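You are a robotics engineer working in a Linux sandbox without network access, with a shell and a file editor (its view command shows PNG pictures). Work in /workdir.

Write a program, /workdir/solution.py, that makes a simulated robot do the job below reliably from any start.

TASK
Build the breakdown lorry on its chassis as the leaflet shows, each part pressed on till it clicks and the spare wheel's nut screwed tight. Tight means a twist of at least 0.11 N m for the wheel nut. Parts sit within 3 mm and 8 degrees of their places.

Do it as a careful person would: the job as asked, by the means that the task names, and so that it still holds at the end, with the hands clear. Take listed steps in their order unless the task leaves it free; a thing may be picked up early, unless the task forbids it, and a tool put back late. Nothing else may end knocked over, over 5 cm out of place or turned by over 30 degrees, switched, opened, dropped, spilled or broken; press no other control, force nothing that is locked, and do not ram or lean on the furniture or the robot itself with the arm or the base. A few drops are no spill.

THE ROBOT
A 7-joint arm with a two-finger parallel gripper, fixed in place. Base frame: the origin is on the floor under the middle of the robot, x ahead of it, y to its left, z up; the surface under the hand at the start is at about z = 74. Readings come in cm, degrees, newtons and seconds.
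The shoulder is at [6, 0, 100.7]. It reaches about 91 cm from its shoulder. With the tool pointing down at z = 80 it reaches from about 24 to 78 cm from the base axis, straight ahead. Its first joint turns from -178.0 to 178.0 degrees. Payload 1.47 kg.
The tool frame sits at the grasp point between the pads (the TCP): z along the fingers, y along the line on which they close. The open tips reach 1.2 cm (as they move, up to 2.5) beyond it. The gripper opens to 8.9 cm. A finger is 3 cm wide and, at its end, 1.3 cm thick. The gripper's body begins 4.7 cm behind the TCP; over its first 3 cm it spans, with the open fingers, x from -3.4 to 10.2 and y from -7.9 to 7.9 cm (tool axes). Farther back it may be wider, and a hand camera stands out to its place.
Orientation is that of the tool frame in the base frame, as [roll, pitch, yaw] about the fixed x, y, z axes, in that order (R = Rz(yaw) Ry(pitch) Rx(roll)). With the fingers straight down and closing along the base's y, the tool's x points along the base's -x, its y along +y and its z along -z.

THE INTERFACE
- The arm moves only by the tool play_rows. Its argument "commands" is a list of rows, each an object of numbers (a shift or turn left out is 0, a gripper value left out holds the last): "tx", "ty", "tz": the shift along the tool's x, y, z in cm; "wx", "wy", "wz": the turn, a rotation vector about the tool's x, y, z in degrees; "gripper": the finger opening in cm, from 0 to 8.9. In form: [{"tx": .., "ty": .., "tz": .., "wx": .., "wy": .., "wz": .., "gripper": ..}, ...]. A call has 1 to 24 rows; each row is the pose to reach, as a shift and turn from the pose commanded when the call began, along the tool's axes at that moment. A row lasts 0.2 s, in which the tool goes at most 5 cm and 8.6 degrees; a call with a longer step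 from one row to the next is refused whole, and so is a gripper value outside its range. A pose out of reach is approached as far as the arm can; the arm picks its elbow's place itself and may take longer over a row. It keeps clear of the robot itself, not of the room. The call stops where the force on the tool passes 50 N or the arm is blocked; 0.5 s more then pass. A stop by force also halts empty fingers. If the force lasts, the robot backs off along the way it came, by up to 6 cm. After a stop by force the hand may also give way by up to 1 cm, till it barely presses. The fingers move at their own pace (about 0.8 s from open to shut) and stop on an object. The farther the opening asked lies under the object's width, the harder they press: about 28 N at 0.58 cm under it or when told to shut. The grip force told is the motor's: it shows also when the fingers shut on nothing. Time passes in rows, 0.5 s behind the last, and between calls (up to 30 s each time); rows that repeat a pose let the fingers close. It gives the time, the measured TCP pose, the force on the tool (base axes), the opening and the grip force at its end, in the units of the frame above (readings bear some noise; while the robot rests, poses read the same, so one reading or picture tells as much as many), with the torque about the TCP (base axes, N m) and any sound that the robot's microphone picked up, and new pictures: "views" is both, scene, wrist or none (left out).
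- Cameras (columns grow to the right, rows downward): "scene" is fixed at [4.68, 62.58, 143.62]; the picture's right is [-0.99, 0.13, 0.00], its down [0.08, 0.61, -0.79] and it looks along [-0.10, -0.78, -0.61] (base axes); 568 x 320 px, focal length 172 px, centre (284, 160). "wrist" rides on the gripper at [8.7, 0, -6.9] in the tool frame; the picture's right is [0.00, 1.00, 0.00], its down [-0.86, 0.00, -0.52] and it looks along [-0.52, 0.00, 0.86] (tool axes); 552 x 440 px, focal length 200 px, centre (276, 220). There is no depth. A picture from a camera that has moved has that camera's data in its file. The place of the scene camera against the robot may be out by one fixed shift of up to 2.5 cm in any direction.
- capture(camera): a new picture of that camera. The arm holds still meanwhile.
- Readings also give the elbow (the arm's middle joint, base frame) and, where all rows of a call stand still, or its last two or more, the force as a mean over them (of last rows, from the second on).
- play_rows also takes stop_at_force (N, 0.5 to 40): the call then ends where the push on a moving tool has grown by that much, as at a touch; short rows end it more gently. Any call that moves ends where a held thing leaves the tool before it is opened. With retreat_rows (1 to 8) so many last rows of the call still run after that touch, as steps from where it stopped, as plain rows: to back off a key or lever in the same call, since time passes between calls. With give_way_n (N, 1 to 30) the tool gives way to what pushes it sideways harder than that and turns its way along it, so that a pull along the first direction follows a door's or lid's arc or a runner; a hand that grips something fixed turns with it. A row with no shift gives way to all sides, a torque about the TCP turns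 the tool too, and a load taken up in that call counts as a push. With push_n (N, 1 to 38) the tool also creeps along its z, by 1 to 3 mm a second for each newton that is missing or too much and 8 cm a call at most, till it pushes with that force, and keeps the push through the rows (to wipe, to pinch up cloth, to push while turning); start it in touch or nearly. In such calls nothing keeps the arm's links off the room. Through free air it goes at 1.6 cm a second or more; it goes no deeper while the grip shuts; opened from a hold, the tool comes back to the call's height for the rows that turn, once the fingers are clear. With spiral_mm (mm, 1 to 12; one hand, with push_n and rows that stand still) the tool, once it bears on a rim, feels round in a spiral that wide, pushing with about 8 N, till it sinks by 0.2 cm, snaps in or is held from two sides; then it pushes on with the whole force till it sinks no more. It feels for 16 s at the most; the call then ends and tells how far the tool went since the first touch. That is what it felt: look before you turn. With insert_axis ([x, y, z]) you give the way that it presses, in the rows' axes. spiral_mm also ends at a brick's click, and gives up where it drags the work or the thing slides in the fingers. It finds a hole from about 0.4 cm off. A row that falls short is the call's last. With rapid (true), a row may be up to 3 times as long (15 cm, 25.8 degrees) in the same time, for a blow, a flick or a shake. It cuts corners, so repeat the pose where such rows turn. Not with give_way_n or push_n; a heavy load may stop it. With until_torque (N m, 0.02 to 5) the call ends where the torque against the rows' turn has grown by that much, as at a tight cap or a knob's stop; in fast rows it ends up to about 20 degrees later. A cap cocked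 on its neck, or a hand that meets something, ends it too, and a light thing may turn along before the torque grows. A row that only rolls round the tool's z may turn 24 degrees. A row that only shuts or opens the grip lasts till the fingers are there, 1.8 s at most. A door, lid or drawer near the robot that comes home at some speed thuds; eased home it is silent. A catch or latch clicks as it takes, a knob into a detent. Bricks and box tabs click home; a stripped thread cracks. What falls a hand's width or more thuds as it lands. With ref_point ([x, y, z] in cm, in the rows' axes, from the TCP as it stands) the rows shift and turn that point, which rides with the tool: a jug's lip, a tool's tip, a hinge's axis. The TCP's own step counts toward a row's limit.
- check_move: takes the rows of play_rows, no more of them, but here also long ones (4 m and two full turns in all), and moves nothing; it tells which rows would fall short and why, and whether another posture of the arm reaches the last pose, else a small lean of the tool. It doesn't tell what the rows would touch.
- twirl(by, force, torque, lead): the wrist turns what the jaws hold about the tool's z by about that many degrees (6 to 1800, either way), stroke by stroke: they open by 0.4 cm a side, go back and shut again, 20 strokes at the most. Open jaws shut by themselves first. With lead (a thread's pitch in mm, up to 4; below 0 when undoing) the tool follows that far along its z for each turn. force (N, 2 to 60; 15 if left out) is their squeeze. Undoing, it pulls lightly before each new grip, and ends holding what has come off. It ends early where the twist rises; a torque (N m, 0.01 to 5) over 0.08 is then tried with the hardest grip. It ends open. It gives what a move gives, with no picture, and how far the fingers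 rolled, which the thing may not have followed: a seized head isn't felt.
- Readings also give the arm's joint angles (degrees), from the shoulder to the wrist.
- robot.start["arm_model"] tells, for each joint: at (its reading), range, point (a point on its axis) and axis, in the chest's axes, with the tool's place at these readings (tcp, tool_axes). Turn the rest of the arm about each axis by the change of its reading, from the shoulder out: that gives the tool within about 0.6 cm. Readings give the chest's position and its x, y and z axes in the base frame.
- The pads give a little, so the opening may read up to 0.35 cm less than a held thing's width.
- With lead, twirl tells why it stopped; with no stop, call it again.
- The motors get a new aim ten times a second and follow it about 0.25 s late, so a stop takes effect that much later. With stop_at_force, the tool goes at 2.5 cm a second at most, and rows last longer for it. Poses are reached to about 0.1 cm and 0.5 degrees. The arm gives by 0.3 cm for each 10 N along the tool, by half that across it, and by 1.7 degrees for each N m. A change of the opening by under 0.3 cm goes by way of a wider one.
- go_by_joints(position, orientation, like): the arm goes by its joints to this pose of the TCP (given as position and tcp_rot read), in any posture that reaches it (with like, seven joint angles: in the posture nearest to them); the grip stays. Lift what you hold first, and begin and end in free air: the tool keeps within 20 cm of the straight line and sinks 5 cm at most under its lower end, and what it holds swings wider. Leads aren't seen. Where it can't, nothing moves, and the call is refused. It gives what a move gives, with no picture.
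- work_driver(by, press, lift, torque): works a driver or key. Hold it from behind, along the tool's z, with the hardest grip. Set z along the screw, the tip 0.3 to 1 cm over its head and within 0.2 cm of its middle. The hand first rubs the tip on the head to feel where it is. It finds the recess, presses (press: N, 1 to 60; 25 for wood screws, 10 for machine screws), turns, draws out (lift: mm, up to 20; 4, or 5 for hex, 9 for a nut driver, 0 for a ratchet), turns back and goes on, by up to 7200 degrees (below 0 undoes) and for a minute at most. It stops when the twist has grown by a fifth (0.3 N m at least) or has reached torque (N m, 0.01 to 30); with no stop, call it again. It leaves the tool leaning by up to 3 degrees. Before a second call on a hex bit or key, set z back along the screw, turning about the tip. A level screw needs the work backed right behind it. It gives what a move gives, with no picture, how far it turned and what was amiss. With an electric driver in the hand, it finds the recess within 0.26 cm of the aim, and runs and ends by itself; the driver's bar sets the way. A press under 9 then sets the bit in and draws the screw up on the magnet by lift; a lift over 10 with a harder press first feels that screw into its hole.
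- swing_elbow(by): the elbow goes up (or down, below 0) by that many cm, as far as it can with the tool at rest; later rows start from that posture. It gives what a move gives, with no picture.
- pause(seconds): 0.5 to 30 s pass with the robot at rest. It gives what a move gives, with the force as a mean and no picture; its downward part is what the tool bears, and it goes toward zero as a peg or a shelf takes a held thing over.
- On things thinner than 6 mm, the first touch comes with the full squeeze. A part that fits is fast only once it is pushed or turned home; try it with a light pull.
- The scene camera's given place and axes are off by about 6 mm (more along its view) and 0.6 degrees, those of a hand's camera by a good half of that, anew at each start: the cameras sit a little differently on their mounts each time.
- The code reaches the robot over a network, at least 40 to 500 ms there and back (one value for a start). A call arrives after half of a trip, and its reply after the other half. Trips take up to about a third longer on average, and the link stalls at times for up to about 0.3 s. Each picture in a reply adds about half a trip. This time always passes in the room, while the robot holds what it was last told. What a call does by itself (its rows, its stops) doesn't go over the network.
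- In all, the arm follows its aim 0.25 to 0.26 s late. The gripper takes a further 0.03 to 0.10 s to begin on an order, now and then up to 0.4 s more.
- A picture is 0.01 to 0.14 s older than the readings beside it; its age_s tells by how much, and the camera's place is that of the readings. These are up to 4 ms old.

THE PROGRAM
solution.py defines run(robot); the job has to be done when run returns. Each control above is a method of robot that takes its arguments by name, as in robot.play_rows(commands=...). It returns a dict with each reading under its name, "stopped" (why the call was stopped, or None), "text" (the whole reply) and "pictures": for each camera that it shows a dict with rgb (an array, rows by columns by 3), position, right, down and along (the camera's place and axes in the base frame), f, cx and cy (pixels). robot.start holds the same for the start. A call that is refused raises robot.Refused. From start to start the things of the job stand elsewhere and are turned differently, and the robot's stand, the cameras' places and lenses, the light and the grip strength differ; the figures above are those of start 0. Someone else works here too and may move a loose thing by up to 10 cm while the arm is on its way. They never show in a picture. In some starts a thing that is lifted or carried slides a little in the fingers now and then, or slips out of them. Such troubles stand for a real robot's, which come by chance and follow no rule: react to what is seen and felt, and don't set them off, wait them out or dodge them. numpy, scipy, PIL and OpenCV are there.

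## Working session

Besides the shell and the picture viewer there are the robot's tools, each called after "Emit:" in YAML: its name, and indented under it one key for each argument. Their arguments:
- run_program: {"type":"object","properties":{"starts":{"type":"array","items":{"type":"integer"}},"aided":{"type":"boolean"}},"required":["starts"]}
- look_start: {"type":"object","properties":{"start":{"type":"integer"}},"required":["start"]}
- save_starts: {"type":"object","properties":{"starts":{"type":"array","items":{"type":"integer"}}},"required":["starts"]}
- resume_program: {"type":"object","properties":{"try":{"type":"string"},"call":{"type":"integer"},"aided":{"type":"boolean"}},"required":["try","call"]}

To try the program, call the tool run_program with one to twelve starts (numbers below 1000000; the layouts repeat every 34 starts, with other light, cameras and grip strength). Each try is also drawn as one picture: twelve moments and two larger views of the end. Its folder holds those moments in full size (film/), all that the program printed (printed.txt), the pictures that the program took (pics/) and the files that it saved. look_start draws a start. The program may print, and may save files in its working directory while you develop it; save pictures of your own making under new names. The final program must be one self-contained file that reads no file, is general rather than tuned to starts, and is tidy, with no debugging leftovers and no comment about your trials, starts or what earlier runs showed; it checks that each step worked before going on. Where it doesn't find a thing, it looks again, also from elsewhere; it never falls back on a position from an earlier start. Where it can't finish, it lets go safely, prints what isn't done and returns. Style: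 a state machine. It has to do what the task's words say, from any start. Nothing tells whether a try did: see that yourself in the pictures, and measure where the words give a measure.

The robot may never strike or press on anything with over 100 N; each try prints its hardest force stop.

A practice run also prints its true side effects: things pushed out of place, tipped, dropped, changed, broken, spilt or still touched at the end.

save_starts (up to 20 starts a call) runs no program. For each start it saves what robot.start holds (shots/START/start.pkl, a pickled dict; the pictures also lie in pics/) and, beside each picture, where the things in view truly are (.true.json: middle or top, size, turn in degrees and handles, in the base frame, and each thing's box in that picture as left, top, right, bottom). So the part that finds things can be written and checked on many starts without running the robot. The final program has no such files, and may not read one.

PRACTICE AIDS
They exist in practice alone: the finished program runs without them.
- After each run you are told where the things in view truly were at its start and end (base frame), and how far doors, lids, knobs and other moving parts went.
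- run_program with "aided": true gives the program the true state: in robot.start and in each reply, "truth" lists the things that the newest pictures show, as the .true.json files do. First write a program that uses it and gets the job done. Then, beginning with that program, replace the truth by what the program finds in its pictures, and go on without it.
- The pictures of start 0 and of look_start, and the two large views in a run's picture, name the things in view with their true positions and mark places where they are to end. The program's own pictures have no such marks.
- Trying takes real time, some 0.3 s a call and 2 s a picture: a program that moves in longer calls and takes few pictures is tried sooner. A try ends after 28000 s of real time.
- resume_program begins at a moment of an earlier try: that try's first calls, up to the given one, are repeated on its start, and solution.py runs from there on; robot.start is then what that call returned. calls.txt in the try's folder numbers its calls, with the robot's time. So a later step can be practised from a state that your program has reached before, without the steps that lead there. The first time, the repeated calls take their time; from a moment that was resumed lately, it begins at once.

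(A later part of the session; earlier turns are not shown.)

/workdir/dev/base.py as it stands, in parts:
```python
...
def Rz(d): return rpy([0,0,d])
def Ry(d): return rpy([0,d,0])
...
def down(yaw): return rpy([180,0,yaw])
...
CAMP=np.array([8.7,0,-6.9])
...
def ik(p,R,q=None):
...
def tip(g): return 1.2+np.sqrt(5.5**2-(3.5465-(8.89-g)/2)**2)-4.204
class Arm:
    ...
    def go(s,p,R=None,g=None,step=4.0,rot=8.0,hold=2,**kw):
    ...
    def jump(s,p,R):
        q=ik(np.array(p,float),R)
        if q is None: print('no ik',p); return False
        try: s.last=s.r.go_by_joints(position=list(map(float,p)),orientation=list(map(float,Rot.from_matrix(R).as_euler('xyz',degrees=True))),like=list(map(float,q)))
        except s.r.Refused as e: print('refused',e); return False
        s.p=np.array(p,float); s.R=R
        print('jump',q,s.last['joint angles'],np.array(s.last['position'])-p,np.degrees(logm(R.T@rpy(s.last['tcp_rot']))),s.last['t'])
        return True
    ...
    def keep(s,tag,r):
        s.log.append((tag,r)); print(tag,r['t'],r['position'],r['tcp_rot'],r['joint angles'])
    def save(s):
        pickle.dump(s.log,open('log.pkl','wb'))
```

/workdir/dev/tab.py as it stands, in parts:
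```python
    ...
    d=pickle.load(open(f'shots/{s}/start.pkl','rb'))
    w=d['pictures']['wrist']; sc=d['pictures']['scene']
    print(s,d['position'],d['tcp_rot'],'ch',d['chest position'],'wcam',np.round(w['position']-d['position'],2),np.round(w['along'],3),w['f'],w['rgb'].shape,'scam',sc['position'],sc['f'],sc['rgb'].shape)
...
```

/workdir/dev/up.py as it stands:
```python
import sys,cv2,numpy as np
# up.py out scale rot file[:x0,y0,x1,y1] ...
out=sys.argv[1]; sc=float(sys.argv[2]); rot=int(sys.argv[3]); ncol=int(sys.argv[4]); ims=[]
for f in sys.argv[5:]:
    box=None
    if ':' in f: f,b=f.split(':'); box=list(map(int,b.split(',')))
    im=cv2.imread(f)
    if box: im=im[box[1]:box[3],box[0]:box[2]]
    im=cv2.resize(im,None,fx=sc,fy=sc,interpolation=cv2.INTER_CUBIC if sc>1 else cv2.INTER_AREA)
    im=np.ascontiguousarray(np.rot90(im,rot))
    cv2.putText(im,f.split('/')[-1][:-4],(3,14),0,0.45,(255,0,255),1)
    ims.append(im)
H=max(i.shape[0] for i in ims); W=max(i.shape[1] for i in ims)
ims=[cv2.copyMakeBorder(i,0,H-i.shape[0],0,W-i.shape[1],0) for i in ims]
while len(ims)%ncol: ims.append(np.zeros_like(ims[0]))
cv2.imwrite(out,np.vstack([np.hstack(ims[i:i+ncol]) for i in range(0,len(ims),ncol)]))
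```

Emit:
run_program:
  starts: [6]

```text
start 6: the program ran to its end; ended at 29 s after 15 calls; force stops 0; side effects: none; picture: runs/005_start6/film.png
truly, at the start (base frame, cm): spare wheel middle [51.8, -32.0, 75.4], turned -87.0 degrees; drive motor middle [34.5, 25.8, 75.4], turned 21.0 degrees; lorry bonnet middle [61.3, 30.5, 76.3], turned -90.0 degrees; front bumper middle [42.3, 29.2, 75.2], turned 2.0 degrees; dashboard middle [46.8, 29.4, 76.3], turned -3.0 degrees; lorry seat middle [34.0, 14.6, 76.0], turned -143.0 degrees; lorry seat middle [44.8, 17.2, 76.4], turned 51.0 degrees; lorry cab middle [41.1, 4.0, 77.7], turned -98.0 degrees; battery pack middle [43.2, -9.8, 75.3], turned -92.0 degrees; exhaust stack middle [43.0, -29.5, 78.3], turned -89.0 degrees; exhaust stack middle [43.0, -35.5, 78.3], turned -90.0 degrees; crane post middle [30.1, -49.9, 76.3], turned -134.0 degrees; crane jib middle [40.7, -54.5, 77.9], turned 31.0 degrees; light bar middle [35.0, -39.9, 74.9], turned 178.0 degrees; wheel nut middle [31.9, -26.9, 74.7], turned -70.0 degrees; lorry chassis middle [57.0, -7.0, 78.9], turned -90.0 degrees
truly, at the end (base frame, cm): spare wheel middle [51.8, -32.0, 75.4], turned -87.0 degrees; drive motor middle [34.5, 25.8, 75.4], turned 21.0 degrees; lorry bonnet middle [61.3, 30.5, 76.3], turned -90.0 degrees; front bumper middle [42.3, 29.2, 75.2], turned 2.0 degrees; dashboard middle [46.8, 29.4, 76.3], turned -3.0 degrees; lorry seat middle [34.0, 14.6, 76.0], turned -143.0 degrees; lorry seat middle [44.8, 17.2, 76.4], turned 51.0 degrees; lorry cab middle [41.1, 4.0, 77.7], turned -98.0 degrees; battery pack middle [43.2, -9.8, 75.3], turned -92.0 degrees; exhaust stack middle [43.0, -29.5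, 78.3], turned -89.0 degrees; exhaust stack middle [43.0, -35.5, 78.3], turned -90.0 degrees; crane jib middle [40.7, -54.5, 77.9], turned 31.0 degrees; lorry leaflet middle [88.5, -7.5, 87.3], turned -93.0 degrees; lorry chassis middle [57.0, -7.0, 78.9], turned -90.0 degrees
egrees) | joints allow a turn about the tool's z of: [350.0, 0.0] | chest position: [-0.0, -0.01, 100.7] | chest axes: [[1.0, 0.0, 0.0], [0.0, 1.0, 0.0], [0.0, 0.0, 1.0]]
leaf 14.7 [85.03, -11.2, 97.79] [-179.9, 24.6, 177.0] [-18.5, 69.4, 55.6, 23.0, -52.7, 72.2, -176.5]
STOP t: 17.0 | position: [86.33, -4.7, 94.97] | tcp_rot: [180.0, 24.5, 176.6] | ft_force: [0.2, -1.0, -0.3] | ft_torque: [-0.01, 0.02, 0.01] | finger_gap: 8.88 | finger_force: 0.0 | joint angles: [-11.8, 72.3, 52.8, 21.0, -53.1, 70.3, -171.3] | elbow: [34.93, -1.46, 106.41] | out of reach, approached as far as the arm can: row 3 (row 3: joint 7 at its end (1 is at the shoulder); short by 2.3 cm and 0.0 degrees) | joints allow a turn about the tool's z of: [360.0, 0.0] | chest position: [-0.0, -0.01, 100.7] | chest axes: [[1.0, 0.0, 0.0], [0.0, 1.0, 0.0], [0.0, 0.0, 1.0]]
leaf 17.0 [86.33, -4.7, 94.97] [180.0, 24.5, 176.6] [-11.8, 72.3, 52.8, 21.0, -53.1, 70.3, -171.3]
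STOP t: 18.8 | position: [86.6, 1.44, 94.55] | tcp_rot: [179.8, 24.6, 176.9] | ft_force: [-0.7, -0.4, 1.1] | ft_torque: [0.02, -0.01, -0.01] | finger_gap: 8.88 | finger_force: 0.0 | joint angles: [-5.0, 72.4, 43.7, 19.1, -46.1, 69.4, -168.2] | elbow: [35.36, 0.93, 105.9] | out of reach, approached as far as the arm can: row 3 (row 3: joint 7 at its end (1 is at the shoulder); short by 3.1 cm and 0.0 degrees) | joints allow a turn about the tool's z of: [350.0, -10.0] | chest position: [-0.0, -0.01, 100.7] | chest axes: [[1.0, 0.0, 0.0], [0.0, 1.0, 0.0], [0.0, 0.0, 1.0]]
leaf 18.8 [86.6, 1.44, 94.55] [179.8, 24.6, 176.9] [-5.0, 72.4, 43.7, 19.1, -46.1, 69.4, -168.2]
leaf 21.3 [84.95, 6.9, 90.08] [180.0, 24.2, 177.2] [-12.4, 63.4, 43.4, 48.5, -49.3, 56.9, -153.9]
leaf 23.4 [84.23, -7.12, 90.0] [180.0, 24.1, 177.1] [-26.5, 61.5, 44.8, 54.0, -45.6, 53.5, -165.2]
STOP t: 26.1 | position: [83.56, -20.31, 89.96] | tcp_rot: [179.9, 24.2, 176.8] | ft_force: [-1.1, 0.1, 0.6] | ft_torque: [0.0, 0.03, -0.01] | finger_gap: 8.88 | finger_force: 0.0 | joint angles: [-36.7, 82.5, 92.1, 37.9, -88.9, 73.1, -175.2] | elbow: [32.24, -13.16, 104.61] | out of reach, approached as far as the arm can: row 4 (row 4: joint 7 at its end (1 is at the shoulder); short by 0.8 cm and 0.0 degrees) | joints allow a turn about the tool's z of: [350.0, 0.0] | chest position: [-0.0, -0.01, 100.7] | chest axes: [[1.0, 0.0, 0.0], [0.0, 1.0, 0.0], [0.0, 0.0, 1.0]]
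leaf 26.1 [83.56, -20.31, 89.96] [179.9, 24.2, 176.8] [-36.7, 82.5, 92.1, 37.9, -88.9, 73.1, -175.2]
```

```bash
cd /workdir; grep -v STOP runs/005_start6/printed.txt | cut -c1-200; ls runs/005_start6/pics/*.png; cd runs/005_start6/pics; python3 /workdir/dev/up.py /workdir/dev/v.png 0.8 2 4 $(ls 0*_wrist.png | tail -n +2)
```

```text
jump [  -8.13    3.01   -0.     99.75    0.     77.24 -168.13] [1.7, 3.2, -10.1, 99.6, 0.4, 77.3, -168.5] [ 0.05 -0.08 -0.02] [ 0.2 -0.   0. ] 2.7
all 6.4 [80.33, -6.91, 102.55] [-180.0, 24.1, 176.9] [-18.0, 40.8, 21.6, 60.1, -15.9, 57.4, -175.5]
leaf 8.0 [84.14, -2.85, 102.8] [-180.0, 24.1, 177.0] [-5.8, 61.2, 18.9, 22.6, -18.4, 73.3, -175.4]
leaf 9.0 [84.14, -2.84, 102.82] [180.0, 24.1, 176.9] [-5.5, 61.9, 18.8, 21.0, -18.4, 74.0, -175.6]
leaf 10.1 [84.13, -2.96, 102.68] [179.9, 24.0, 176.9] [-5.6, 62.1, 18.8, 20.8, -18.4, 74.1, -175.7]
leaf 11.2 [84.1, -3.17, 102.71] [179.9, 24.0, 176.9] [-5.7, 62.3, 18.9, 20.5, -18.4, 74.2, -175.9]
leaf 12.8 [84.57, -10.81, 99.46] [-179.9, 24.4, 177.0] [-18.0, 67.5, 53.3, 22.9, -49.9, 73.5, -176.5]
leaf 14.7 [85.03, -11.2, 97.79] [-179.9, 24.6, 177.0] [-18.5, 69.4, 55.6, 23.0, -52.7, 72.2, -176.5]
leaf 17.0 [86.33, -4.7, 94.97] [180.0, 24.5, 176.6] [-11.8, 72.3, 52.8, 21.0, -53.1, 70.3, -171.3]
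leaf 18.8 [86.6, 1.44, 94.55] [179.8, 24.6, 176.9] [-5.0, 72.4, 43.7, 19.1, -46.1, 69.4, -168.2]
leaf 21.3 [84.95, 6.9, 90.08] [180.0, 24.2, 177.2] [-12.4, 63.4, 43.4, 48.5, -49.3, 56.9, -153.9]
leaf 23.4 [84.23, -7.12, 90.0] [180.0, 24.1, 177.1] [-26.5, 61.5, 44.8, 54.0, -45.6, 53.5, -165.2]
leaf 26.1 [83.56, -20.31, 89.96] [179.9, 24.2, 176.8] [-36.7, 82.5, 92.1, 37.9, -88.9, 73.1, -175.2]
runs/005_start6/pics/000_scene.png
runs/005_start6/pics/000_wrist.png
runs/005_start6/pics/003_wrist.png
runs/005_start6/pics/005_wrist.png
runs/005_start6/pics/006_wrist.png
runs/005_start6/pics/007_wrist.png
runs/005_start6/pics/008_wrist.png
runs/005_start6/pics/009_wrist.png
runs/005_start6/pics/011_wrist.png
runs/005_start6/pics/012_wrist.png
runs/005_start6/pics/013_wrist.png
runs/005_start6/pics/015_wrist.png
runs/005_start6/pics/016_wrist.png
runs/005_start6/pics/017_wrist.png
```

View /workdir/dev/v.png

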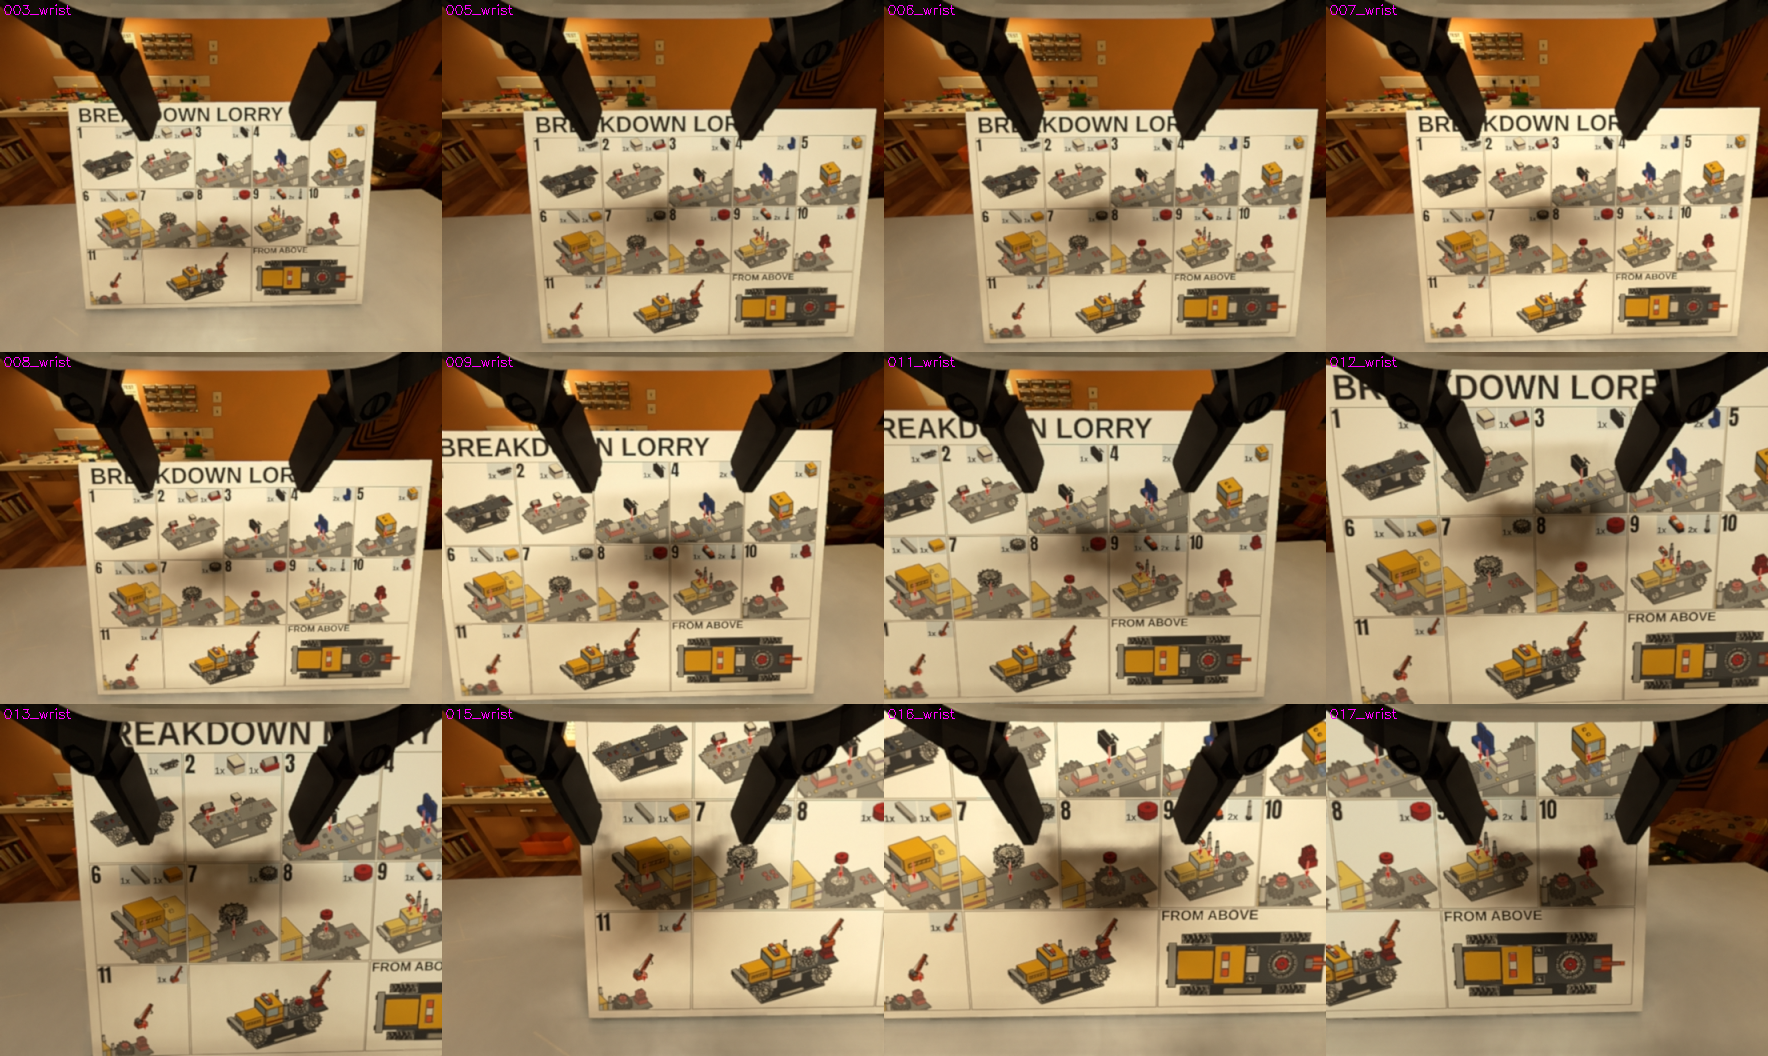

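```bash
cd /workdir/runs/005_start6/pics; python3 /workdir/dev/up.py /workdir/dev/v.png 3.2 2 1 016_wrist.png:0,60,552,420
```

```text
(no output)
```

View /workdir/dev/v.png

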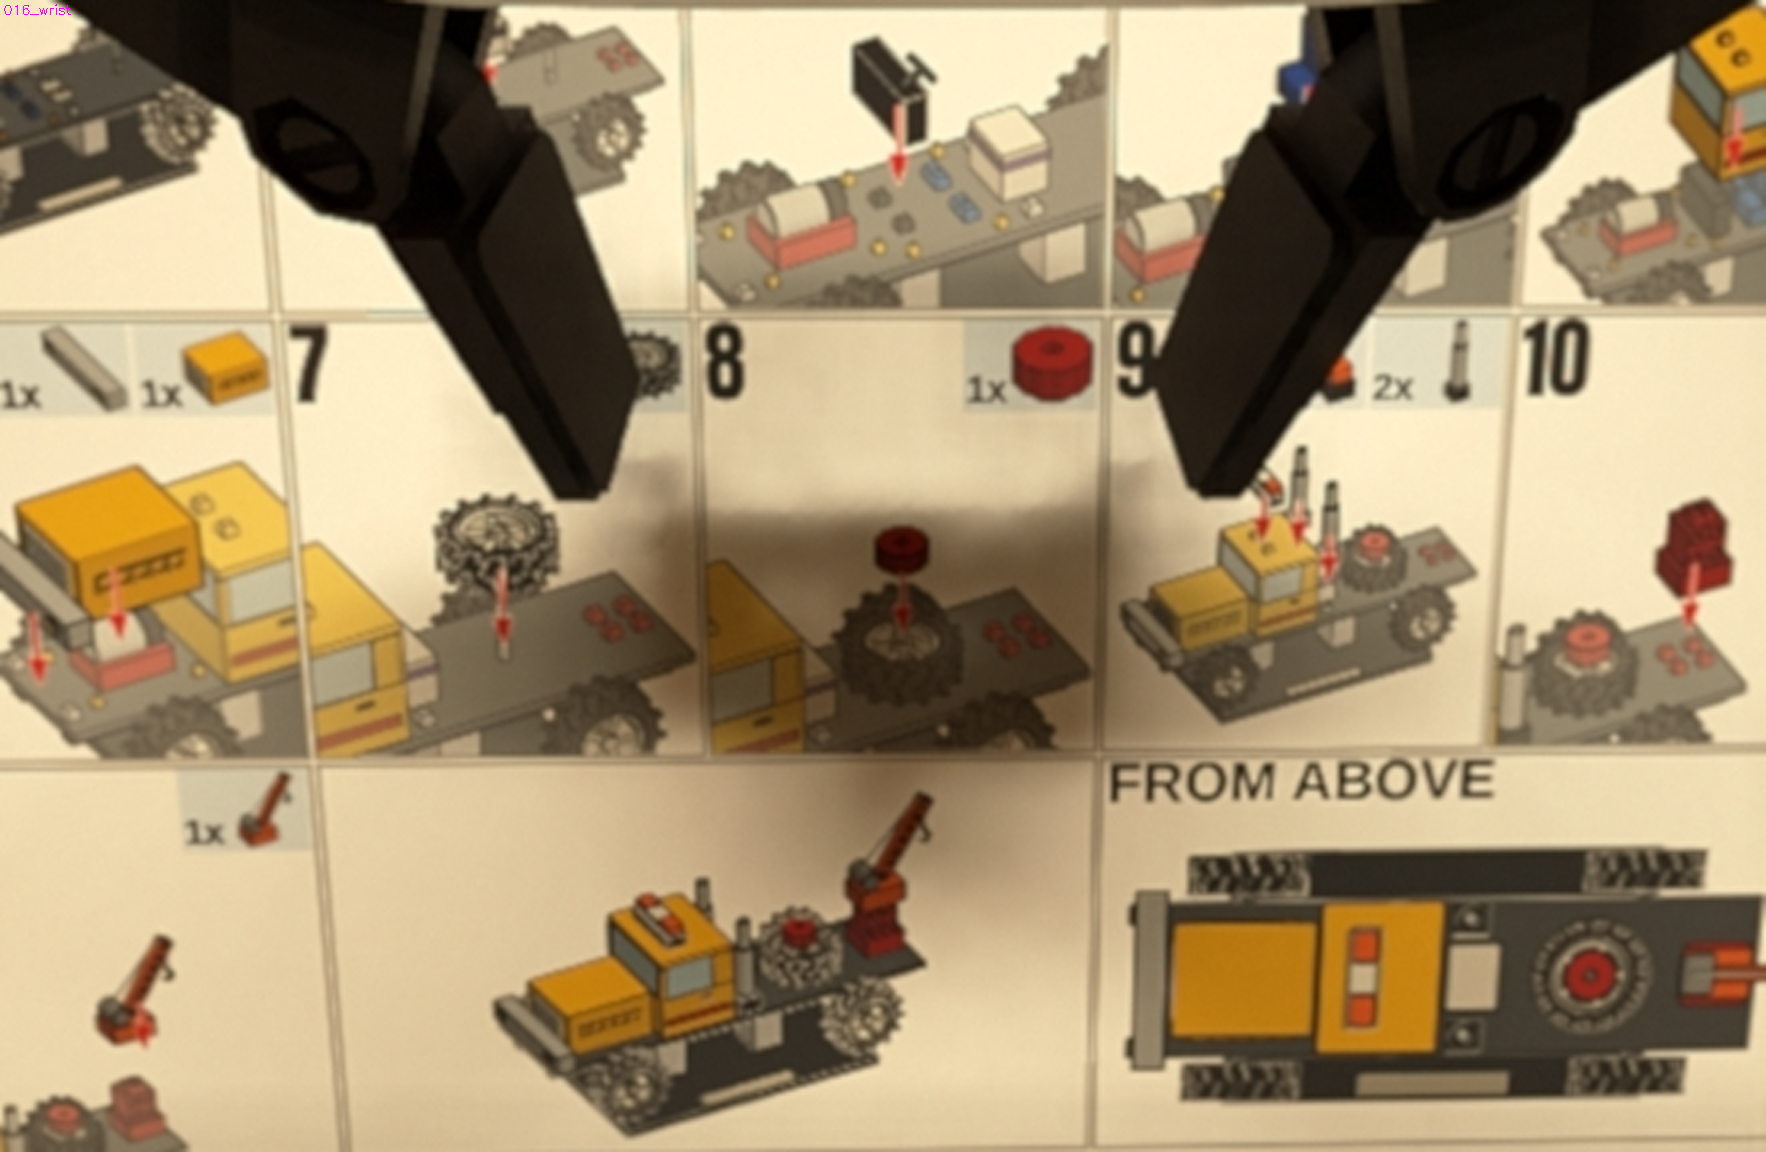

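```bash
cd /workdir; python3 - <<'E'
import cv2, numpy as np
ims=[]
for s in range(34):
    im=cv2.imread(f'shots/{s}/pics/000_wrist.png')
    g=cv2.cvtColor(im,cv2.COLOR_BGR2GRAY).astype(np.float32)
    g1=np.hypot(cv2.Sobel(g,-1,1,0),cv2.Sobel(g,-1,0,1)); gb=cv2.GaussianBlur(g,(0,0),1.5); g2=np.hypot(cv2.Sobel(gb,-1,1,0),cv2.Sobel(gb,-1,0,1))
    m=g2>np.percentile(g2,98)
    print(s,'sharp %.2f'%np.percentile(g1[m]/g2[m],90),'noise %.2f'%np.median(np.abs(g-cv2.GaussianBlur(g,(0,0),1))),end=' | ')
    im=cv2.resize(im,None,fx=.55,fy=.55,interpolation=cv2.INTER_AREA); cv2.putText(im,str(s),(3,20),0,.7,(255,0,255),2); ims.append(im)
ims+=[ims[0]*0]*2
cv2.imwrite('dev/v.png',np.vstack([np.hstack(ims[i:i+6]) for i in range(0,36,6)]))
E
```

```text
0 sharp 2.41 noise 0.77 | 1 sharp 2.38 noise 0.68 | 2 sharp 2.01 noise 0.65 | 3 sharp 2.00 noise 0.63 | 4 sharp 1.98 noise 0.64 | 5 sharp 2.03 noise 0.63 | 6 sharp 1.91 noise 0.64 | 7 sharp 2.61 noise 0.68 | 8 sharp 2.36 noise 0.71 | 9 sharp 2.40 noise 0.65 | 10 sharp 2.46 noise 0.80 | 11 sharp 1.90 noise 0.67 | 12 sharp 2.26 noise 0.61 | 13 sharp 2.62 noise 0.67 | 14 sharp 2.77 noise 0.77 | 15 sharp 2.34 noise 0.72 | 16 sharp 1.86 noise 0.61 | 17 sharp 2.91 noise 0.67 | 18 sharp 2.63 noise 0.67 | 19 sharp 2.26 noise 0.65 | 20 sharp 2.54 noise 0.81 | 21 sharp 2.71 noise 0.69 | 22 sharp 1.86 noise 0.59 | 23 sharp 2.38 noise 0.71 | 24 sharp 2.27 noise 0.64 | 25 sharp 2.19 noise 0.64 | 26 sharp 2.08 noise 0.70 | 27 sharp 1.94 noise 0.58 | 28 sharp 1.82 noise 0.64 | 29 sharp 2.17 noise 0.67 | 30 sharp 2.21 noise 0.61 | 31 sharp 2.41 noise 0.67 | 32 sharp 2.46 noise 0.78 | 33 sharp 2.62 noise 0.73 | 
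```

View /workdir/dev/v.png

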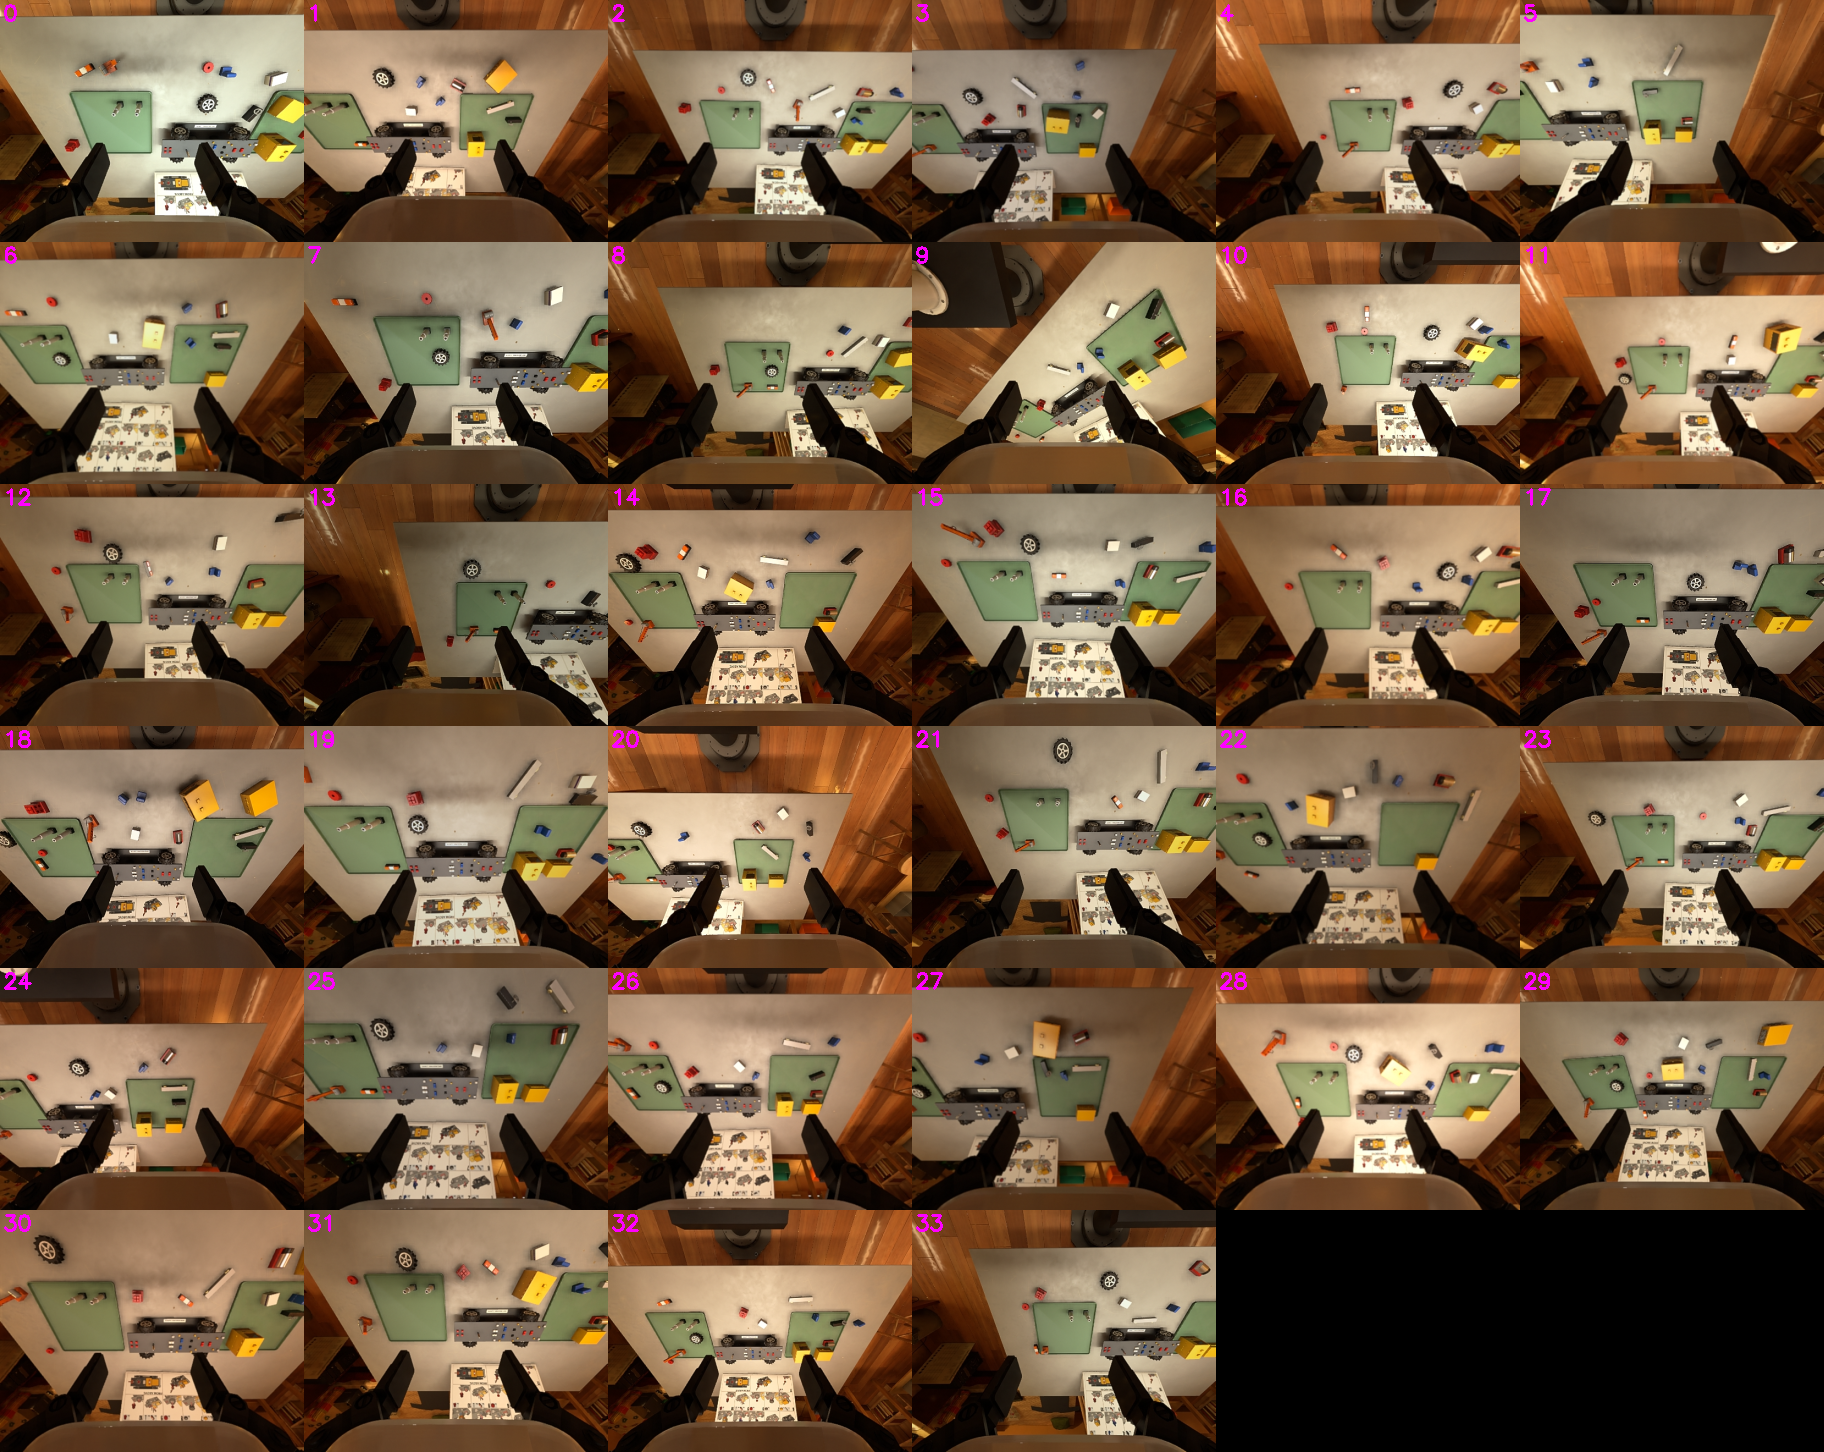

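```bash
cd /workdir; cat >> dev/base.py <<'E'
def hand_pts(g):
    P=[]; t=tip(g)
    for sgn in (1,-1):
        for d in np.arange(0,6.6,.5):
            th=min(3.5,max(1.3,.7+.5*d))
            for x in (-1.5,0,1.5):
                for y in (0,th/2,th): P.append([x,sgn*(g/2+y),t-d])
    for x in np.linspace(-3.4,10.4,12):
        for y in np.linspace(-1,1,11):
            for z in (-4.7,-7.7,-12): P.append([x,y*(7.9 if x<3.5 else 6),z])
    return np.array(P)
def clear(p,R,g,things,m=0.7):
    W=hand_pts(g)@R.T+p
    if W[:,2].min()<74.4+m: return False
    for t in things:
        L=(W-t['centre'])@Rz(t['yaw']); h=np.array(t['size'])/2
        if t['tilt']: h=h*0+h.max()
        if (np.abs(L)<h+m).all(1).any(): return False
    return True
def alltruth(robot):
    return robot.start['truth']
E
cat dev/base.py > solution.py; cat >> solution.py <<'E'
def run(robot):
    a=Arm(robot)
    T=robot.start['truth']
    ch=[t for t in T if t['name']=='lorry chassis'][0]; c=np.array(ch['centre']); c[2]=81
    T=T+[dict(name='leaf',centre=[c[0]+31.5,c[1],87.3],size=[44,21,27],yaw=-90,tilt=0)]
    def view(tag,tgt,yaw,tilt,dist,off=0):
        R=down(yaw)@Ry(tilt)
        ax=np.array([-np.sin(np.radians(31-off)),0,np.cos(np.radians(31-off))])
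        p=np.array(tgt)-R@ax*dist-R@CAMP
        if ik(p,R) is None or not clear(p,R,8.9,T): return False
        hi=p.copy(); hi[2]=max(p[2],92)
        if ik(hi,R) is None: return False
        if a.p[2]<91.9: a.go([a.p[0],a.p[1],92],hold=0)
        if not a.jump(hi,R): return False
        r=a.go(p,R,views='wrist',hold=3); a.keep(tag,r); return True
    for yaw in (0,90,165,-90):
        for dy in (-8,8):
            view('cha',c+[0,dy,0],yaw,31,17)
    for yaw in (0,80,-80):
        view('cha',c,yaw,0,26)
    for dy in (-11,-4,4,11):
        view('cha',c+[0,dy,0],0,0,12,20)
        view('cha',c+[0,dy,0],0,-10,13,0)
    done=set()
    for t in T:
        if t['name'] in done or t['name'] in ('lorry chassis','leaf') or 'tray' in t['name']: continue
        done.add(t['name'])
        for k in range(4):
            ok=False
            for tilt,dist,off in [(-30,11,5),(-30,12,10),(-20,11,10),(-20,13,10),(-10,12,10),(-10,14,5),(0,14,5),(0,17,5),(10,19,5)]:
                if view(t['name'],t['centre'],t['yaw']+90*k,tilt,dist,off): break
        for dist in (11,13,15,18):
            if any(view(t['name'],t['centre'],t['yaw']+90*k,5,dist,26) for k in range(4)): break
    a.go([a.p[0],a.p[1],95])
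    a.save()
E
```

```text
(no output)
```

Emit:
run_program:
  starts: [14]
  aided: true

```text
start 14: the program ran to its end; ended at 446 s after 219 calls; force stops 0; side effects: none; picture: runs/006_start14/film.png
truly, at the start (base frame, cm): spare wheel middle [35.9, -31.0, 75.0], turned -138.0 degrees; drive motor middle [55.0, 41.8, 75.8], turned -87.0 degrees; lorry bonnet middle [61.3, 40.5, 76.3], turned -90.0 degrees; front bumper middle [35.0, 17.1, 74.8], turned -7.0 degrees; dashboard middle [34.0, 42.0, 75.9], turned 52.0 degrees; lorry seat middle [43.0, 16.0, 76.0], turned 117.0 degrees; lorry seat middle [28.6, 27.7, 76.0], turned 146.0 degrees; lorry cab middle [43.6, 5.4, 77.7], turned 149.0 degrees; battery pack middle [38.7, -6.9, 75.3], turned 64.0 degrees; exhaust stack middle [43.0, -19.5, 78.3], turned -89.0 degrees; exhaust stack middle [43.0, -25.5, 78.3], turned -90.0 degrees; crane post middle [32.6, -22.7, 76.3], turned 38.0 degrees; crane jib middle [63.3, -37.9, 78.3], turned -2.0 degrees; light bar middle [32.6, -11.8, 74.9], turned 44.0 degrees; wheel nut middle [61.2, -46.7, 74.7], turned -37.0 degrees; lorry chassis middle [57.0, 3.0, 78.9], turned -90.0 degrees
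truly, at the end (base frame, cm): spare wheel middle [35.9, -31.0, 75.0], turned -138.0 degrees; drive motor middle [55.0, 41.8, 75.8], turned -87.0 degrees; lorry bonnet middle [61.3, 40.5, 76.3], turned -90.0 degrees; front bumper middle [35.0, 17.1, 74.8], turned -7.0 degrees; dashboard middle [34.0, 50.2, 75.9], turned 59.0 degrees; lorry seat middle [43.0, 16.0, 76.0], turned 117.0 degrees; lorry seat middle [28.6, 27.7, 76.0], turned 146.0 degrees; lorry cab middle [43.6, 5.4, 77.7], turned 149.0 degrees; battery pack middle [38.7, -6.9, 75.3], turned 64.0 degrees; exhaust stack middle [43.0, -19.5, 78.3], turned -89.0 degrees; exhaust stack middle [43.0, -25.5, 78.3], turned -90.0 degrees; crane post middle [32.6, -22.7, 76.3], turned 38.0 degrees; crane jib middle [63.3, -37.9, 78.3], turned -2.0 degrees; light bar middle [32.6, -11.8, 74.9], turned 44.0 degrees; wheel nut middle [61.2, -46.7, 74.7], turned -37.0 degrees; crane parts tray middle [52.0, -28.0, 74.6], turned -90.0 degrees
 32.36   1.18  89.58  27.45  35.71 126.69] [-35.7, 32.3, -0.3, 89.6, 28.6, 35.8, 126.0] [-0.03 -0.04  0.03] [ 0.2 -0.1  0. ] 385.5
crane jib 387.3 [65.18, -38.03, 82.7] [-179.8, 30.0, 178.1] [-37.1, 40.6, 2.8, 91.7, 33.8, 25.9, 118.8]
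jump [-33.98  52.7    0.12  45.57   8.39  87.08  57.27] [-34.8, 52.5, 1.8, 46.0, 7.3, 86.6, 57.3] [-0.01 -0.1   0.03] [ 0.25 -0.   -0.3 ] 391.1
crane jib 392.9 [63.53, -34.36, 83.26] [-179.7, 10.1, -91.9] [-34.5, 54.2, 1.4, 57.3, 7.9, 73.8, 55.7]
jump [-38.38  28.13   0.04  87.79   3.4   60.08 -37.94] [-38.7, 28.1, 0.4, 87.9, 3.2, 59.9, -37.7] [ 0.01  0.01 -0.05] [-0.01  0.1   0.1 ] 398.4
crane jib 400.1 [55.13, -37.7, 81.7] [-180.0, -5.1, -2.1] [-38.7, 35.3, 0.4, 94.2, 3.8, 46.4, -38.8]
jump [-10.81 -19.54   1.76 145.59 -23.97  74.35 -42.5 ] [-11.1, -19.6, 2.0, 145.7, -23.8, 74.3, -42.6] [-0.03  0.03 -0.05] [ 0.05  0.1  -0.09] 403.3
light bar 405.3 [31.4, -13.09, 79.46] [-179.8, 29.9, 44.0] [-12.7, -1.4, 1.0, 152.0, -31.3, 52.0, -31.2]
jump [ -21.76  -52.14    2.12  175.36  -21.53   31.21 -138.09] [-20.7, -52.1, 0.5, 175.3, -23.3, 31.6, -137.3] [-0.04 -0.01 -0.03] [-0.15  0.1  -0.26] 409.4
light bar 412.1 [33.95, -13.06, 79.53] [-179.8, 30.1, 134.0] [-7.2, -14.4, -26.0, 167.8, -110.4, 13.2, -60.6]
jump [-37.16 -35.79  -3.02 160.74  34.27  56.58  76.68] [-36.5, -36.0, -3.7, 160.9, 33.8, 56.3, 77.2] [-0.04 -0.   -0.04] [0.1  0.   0.17] 418.1
light bar 419.9 [33.83, -10.63, 80.75] [-179.9, 30.0, -136.1] [-27.3, -14.9, -7.5, 165.6, 53.3, 35.0, 55.3]
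jump [-26.28 -22.25  -0.51 145.2    6.48  76.09  16.67] [-24.5, -22.3, -2.2, 145.2, 6.0, 76.1, 16.7] [-0.   -0.03  0.04] [ 0.16 -0.   -0.38] 423.2
light bar 425.1 [30.39, -9.23, 79.69] [-179.8, 20.0, -45.7] [-23.3, -6.2, -2.4, 154.3, 8.7, 51.0, 13.5]
jump [ -8.68 -21.78   0.25 145.99  -4.52  58.92 129.98] [-10.3, -21.6, 1.8, 145.8, -3.9, 59.0, 129.6] [ 0.07 -0.    0.03] [-0.01  0.1   0.1 ] 429.6
light bar 431.6 [38.48, -6.35, 78.29] [179.9, -5.0, -136.0] [-12.0, -2.0, 2.4, 154.6, -7.7, 30.7, 133.2]
jump [-40.52  42.03   0.02  67.2    0.69  60.79  -3.79] [-40.1, 42.3, -0.5, 66.7, 1.0, 61.3, -4.1] [0.02 0.03 0.01] [-0.07 -0.2  -0.2 ] 436.9
wheel nut 438.5 [59.58, -45.53, 84.68] [180.0, -10.0, -36.9] [-40.1, 46.1, -0.6, 72.5, 1.4, 51.4, -4.4]
jump [-40.74  32.23   0.01  81.63   0.37  61.14  -3.9 ] [-39.7, 31.9, -1.4, 82.2, 1.1, 60.6, -4.5] [-0.05 -0.02  0.08] [-0.08  0.4  -0.2 ] 442.4
wheel nut 444.0 [54.75, -41.87, 85.06] [179.9, -5.1, -36.8] [-39.6, 36.3, -1.5, 86.8, 1.5, 51.8, -4.8]
```

```bash
cd /workdir; cat > dev/sheet.py <<'E'
import sys,pickle,cv2,numpy as np
def load(run): return pickle.load(open(f'/workdir/runs/{run}/log.pkl','rb'))
def proj(c,P):
    d=np.atleast_2d(P)-c['position']; z=d@c['along']
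    return np.c_[c['cx']+c['f']*(d@c['right'])/z,c['cy']+c['f']*(d@c['down'])/z]
def tile(ims,n):
    H=max(i.shape[0] for i in ims); W=max(i.shape[1] for i in ims)
    ims=[cv2.copyMakeBorder(i,0,H-i.shape[0],0,W-i.shape[1],0) for i in ims]
    while len(ims)%n: ims.append(np.zeros_like(ims[0]))
    return np.vstack([np.hstack(ims[i:i+n]) for i in range(0,len(ims),n)])
E
cd dev; python3 - <<'E'
from sheet import *
L=load('006_start14')
import collections
print(collections.Counter(t for t,r in L))
ims=[]
for i,(t,r) in enumerate(L):
    if t=='cha':
        im=r['pictures']['wrist']['rgb'][:,:,::-1].copy(); im=cv2.resize(im,None,fx=.7,fy=.7,interpolation=cv2.INTER_AREA); cv2.putText(im,str(i),(3,20),0,.7,(255,0,255),2); ims.append(im)
cv2.imwrite('v.png',tile(ims,5))
E
grep -c STOP ../runs/006_start14/printed.txt; grep refused ../runs/006_start14/printed.txt
```

```text
Counter({'cha': 14, 'drive motor': 5, 'lorry bonnet': 5, 'front bumper': 5, 'dashboard': 5, 'lorry cab': 5, 'battery pack': 5, 'exhaust stack': 5, 'crane post': 5, 'crane jib': 5, 'light bar': 5, 'spare wheel': 4, 'lorry seat': 4, 'wheel nut': 2})
0
```

View /workdir/dev/v.png

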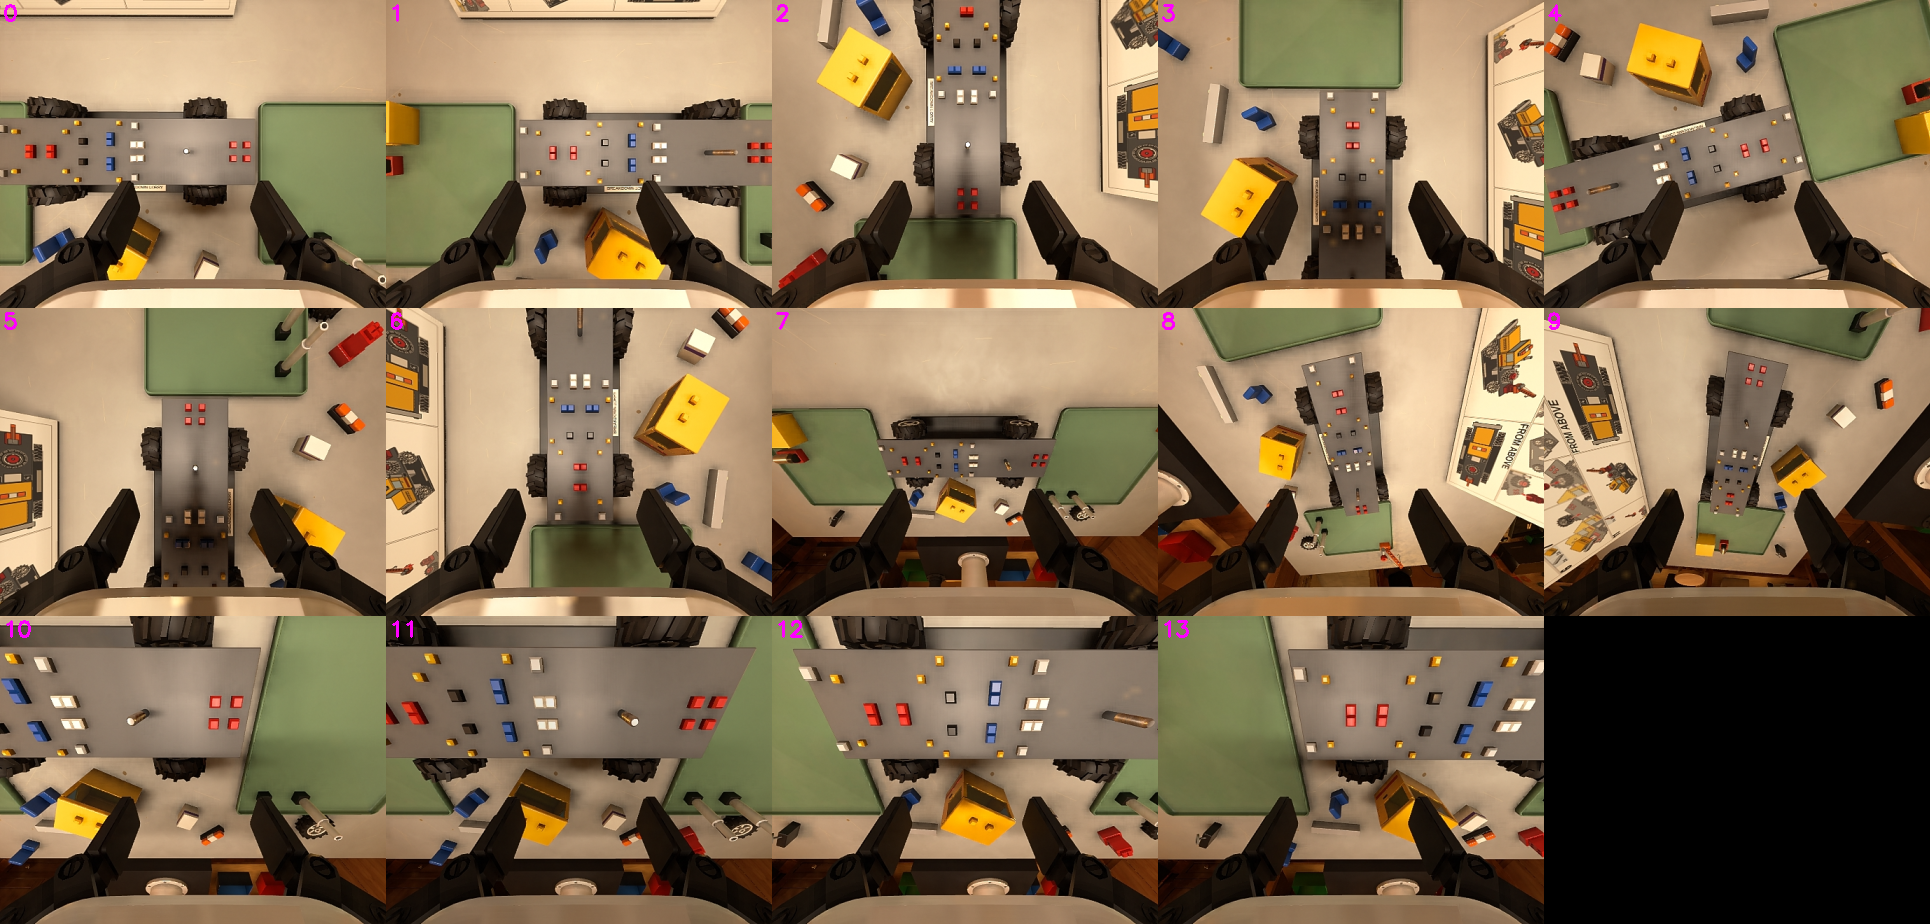

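```bash
cd /workdir/dev; cat > parts_sheet.py <<'E'
from sheet import *
L=load('006_start14')
def crop(r,t,S=380):
    c=r['pictures']['wrist']; ce=np.array(t['centre']); u=proj(c,ce)[0]; d=np.linalg.norm(ce-c['position'])
    h=np.linalg.norm(t['size'])/2*c['f']/d*1.35+5
    M=np.array([[S/(2*h),0,S/2-u[0]*S/(2*h)],[0,S/(2*h),S/2-u[1]*S/(2*h)]])
    return cv2.warpAffine(c['rgb'][:,:,::-1],M,(S,S),flags=cv2.INTER_CUBIC)
names=sys.argv[1:]
ims=[]
for n in names:
    row=[]
    for i,(t,r) in enumerate(L):
        if n in t:
            tt=[x for x in r['truth'] if x['name']==t][0]
            im=crop(r,tt); cv2.putText(im,'%d %d'%(i,(r['tcp_rot'][2]-tt['yaw']+1)%360),(3,20),0,.7,(255,0,255),2); row.append(im)
    row+=[row[0]*0]*(5-len(row)); ims+=row
cv2.imwrite('v.png',tile(ims,5))
E
python3 parts_sheet.py motor battery seat bumper; cp v.png v1.png; python3 parts_sheet.py cab bonnet bar post; cp v.png v2.png;  python3 parts_sheet.py jib stack spare nut; cp v.png v3.png
```

```text
(no output)
```

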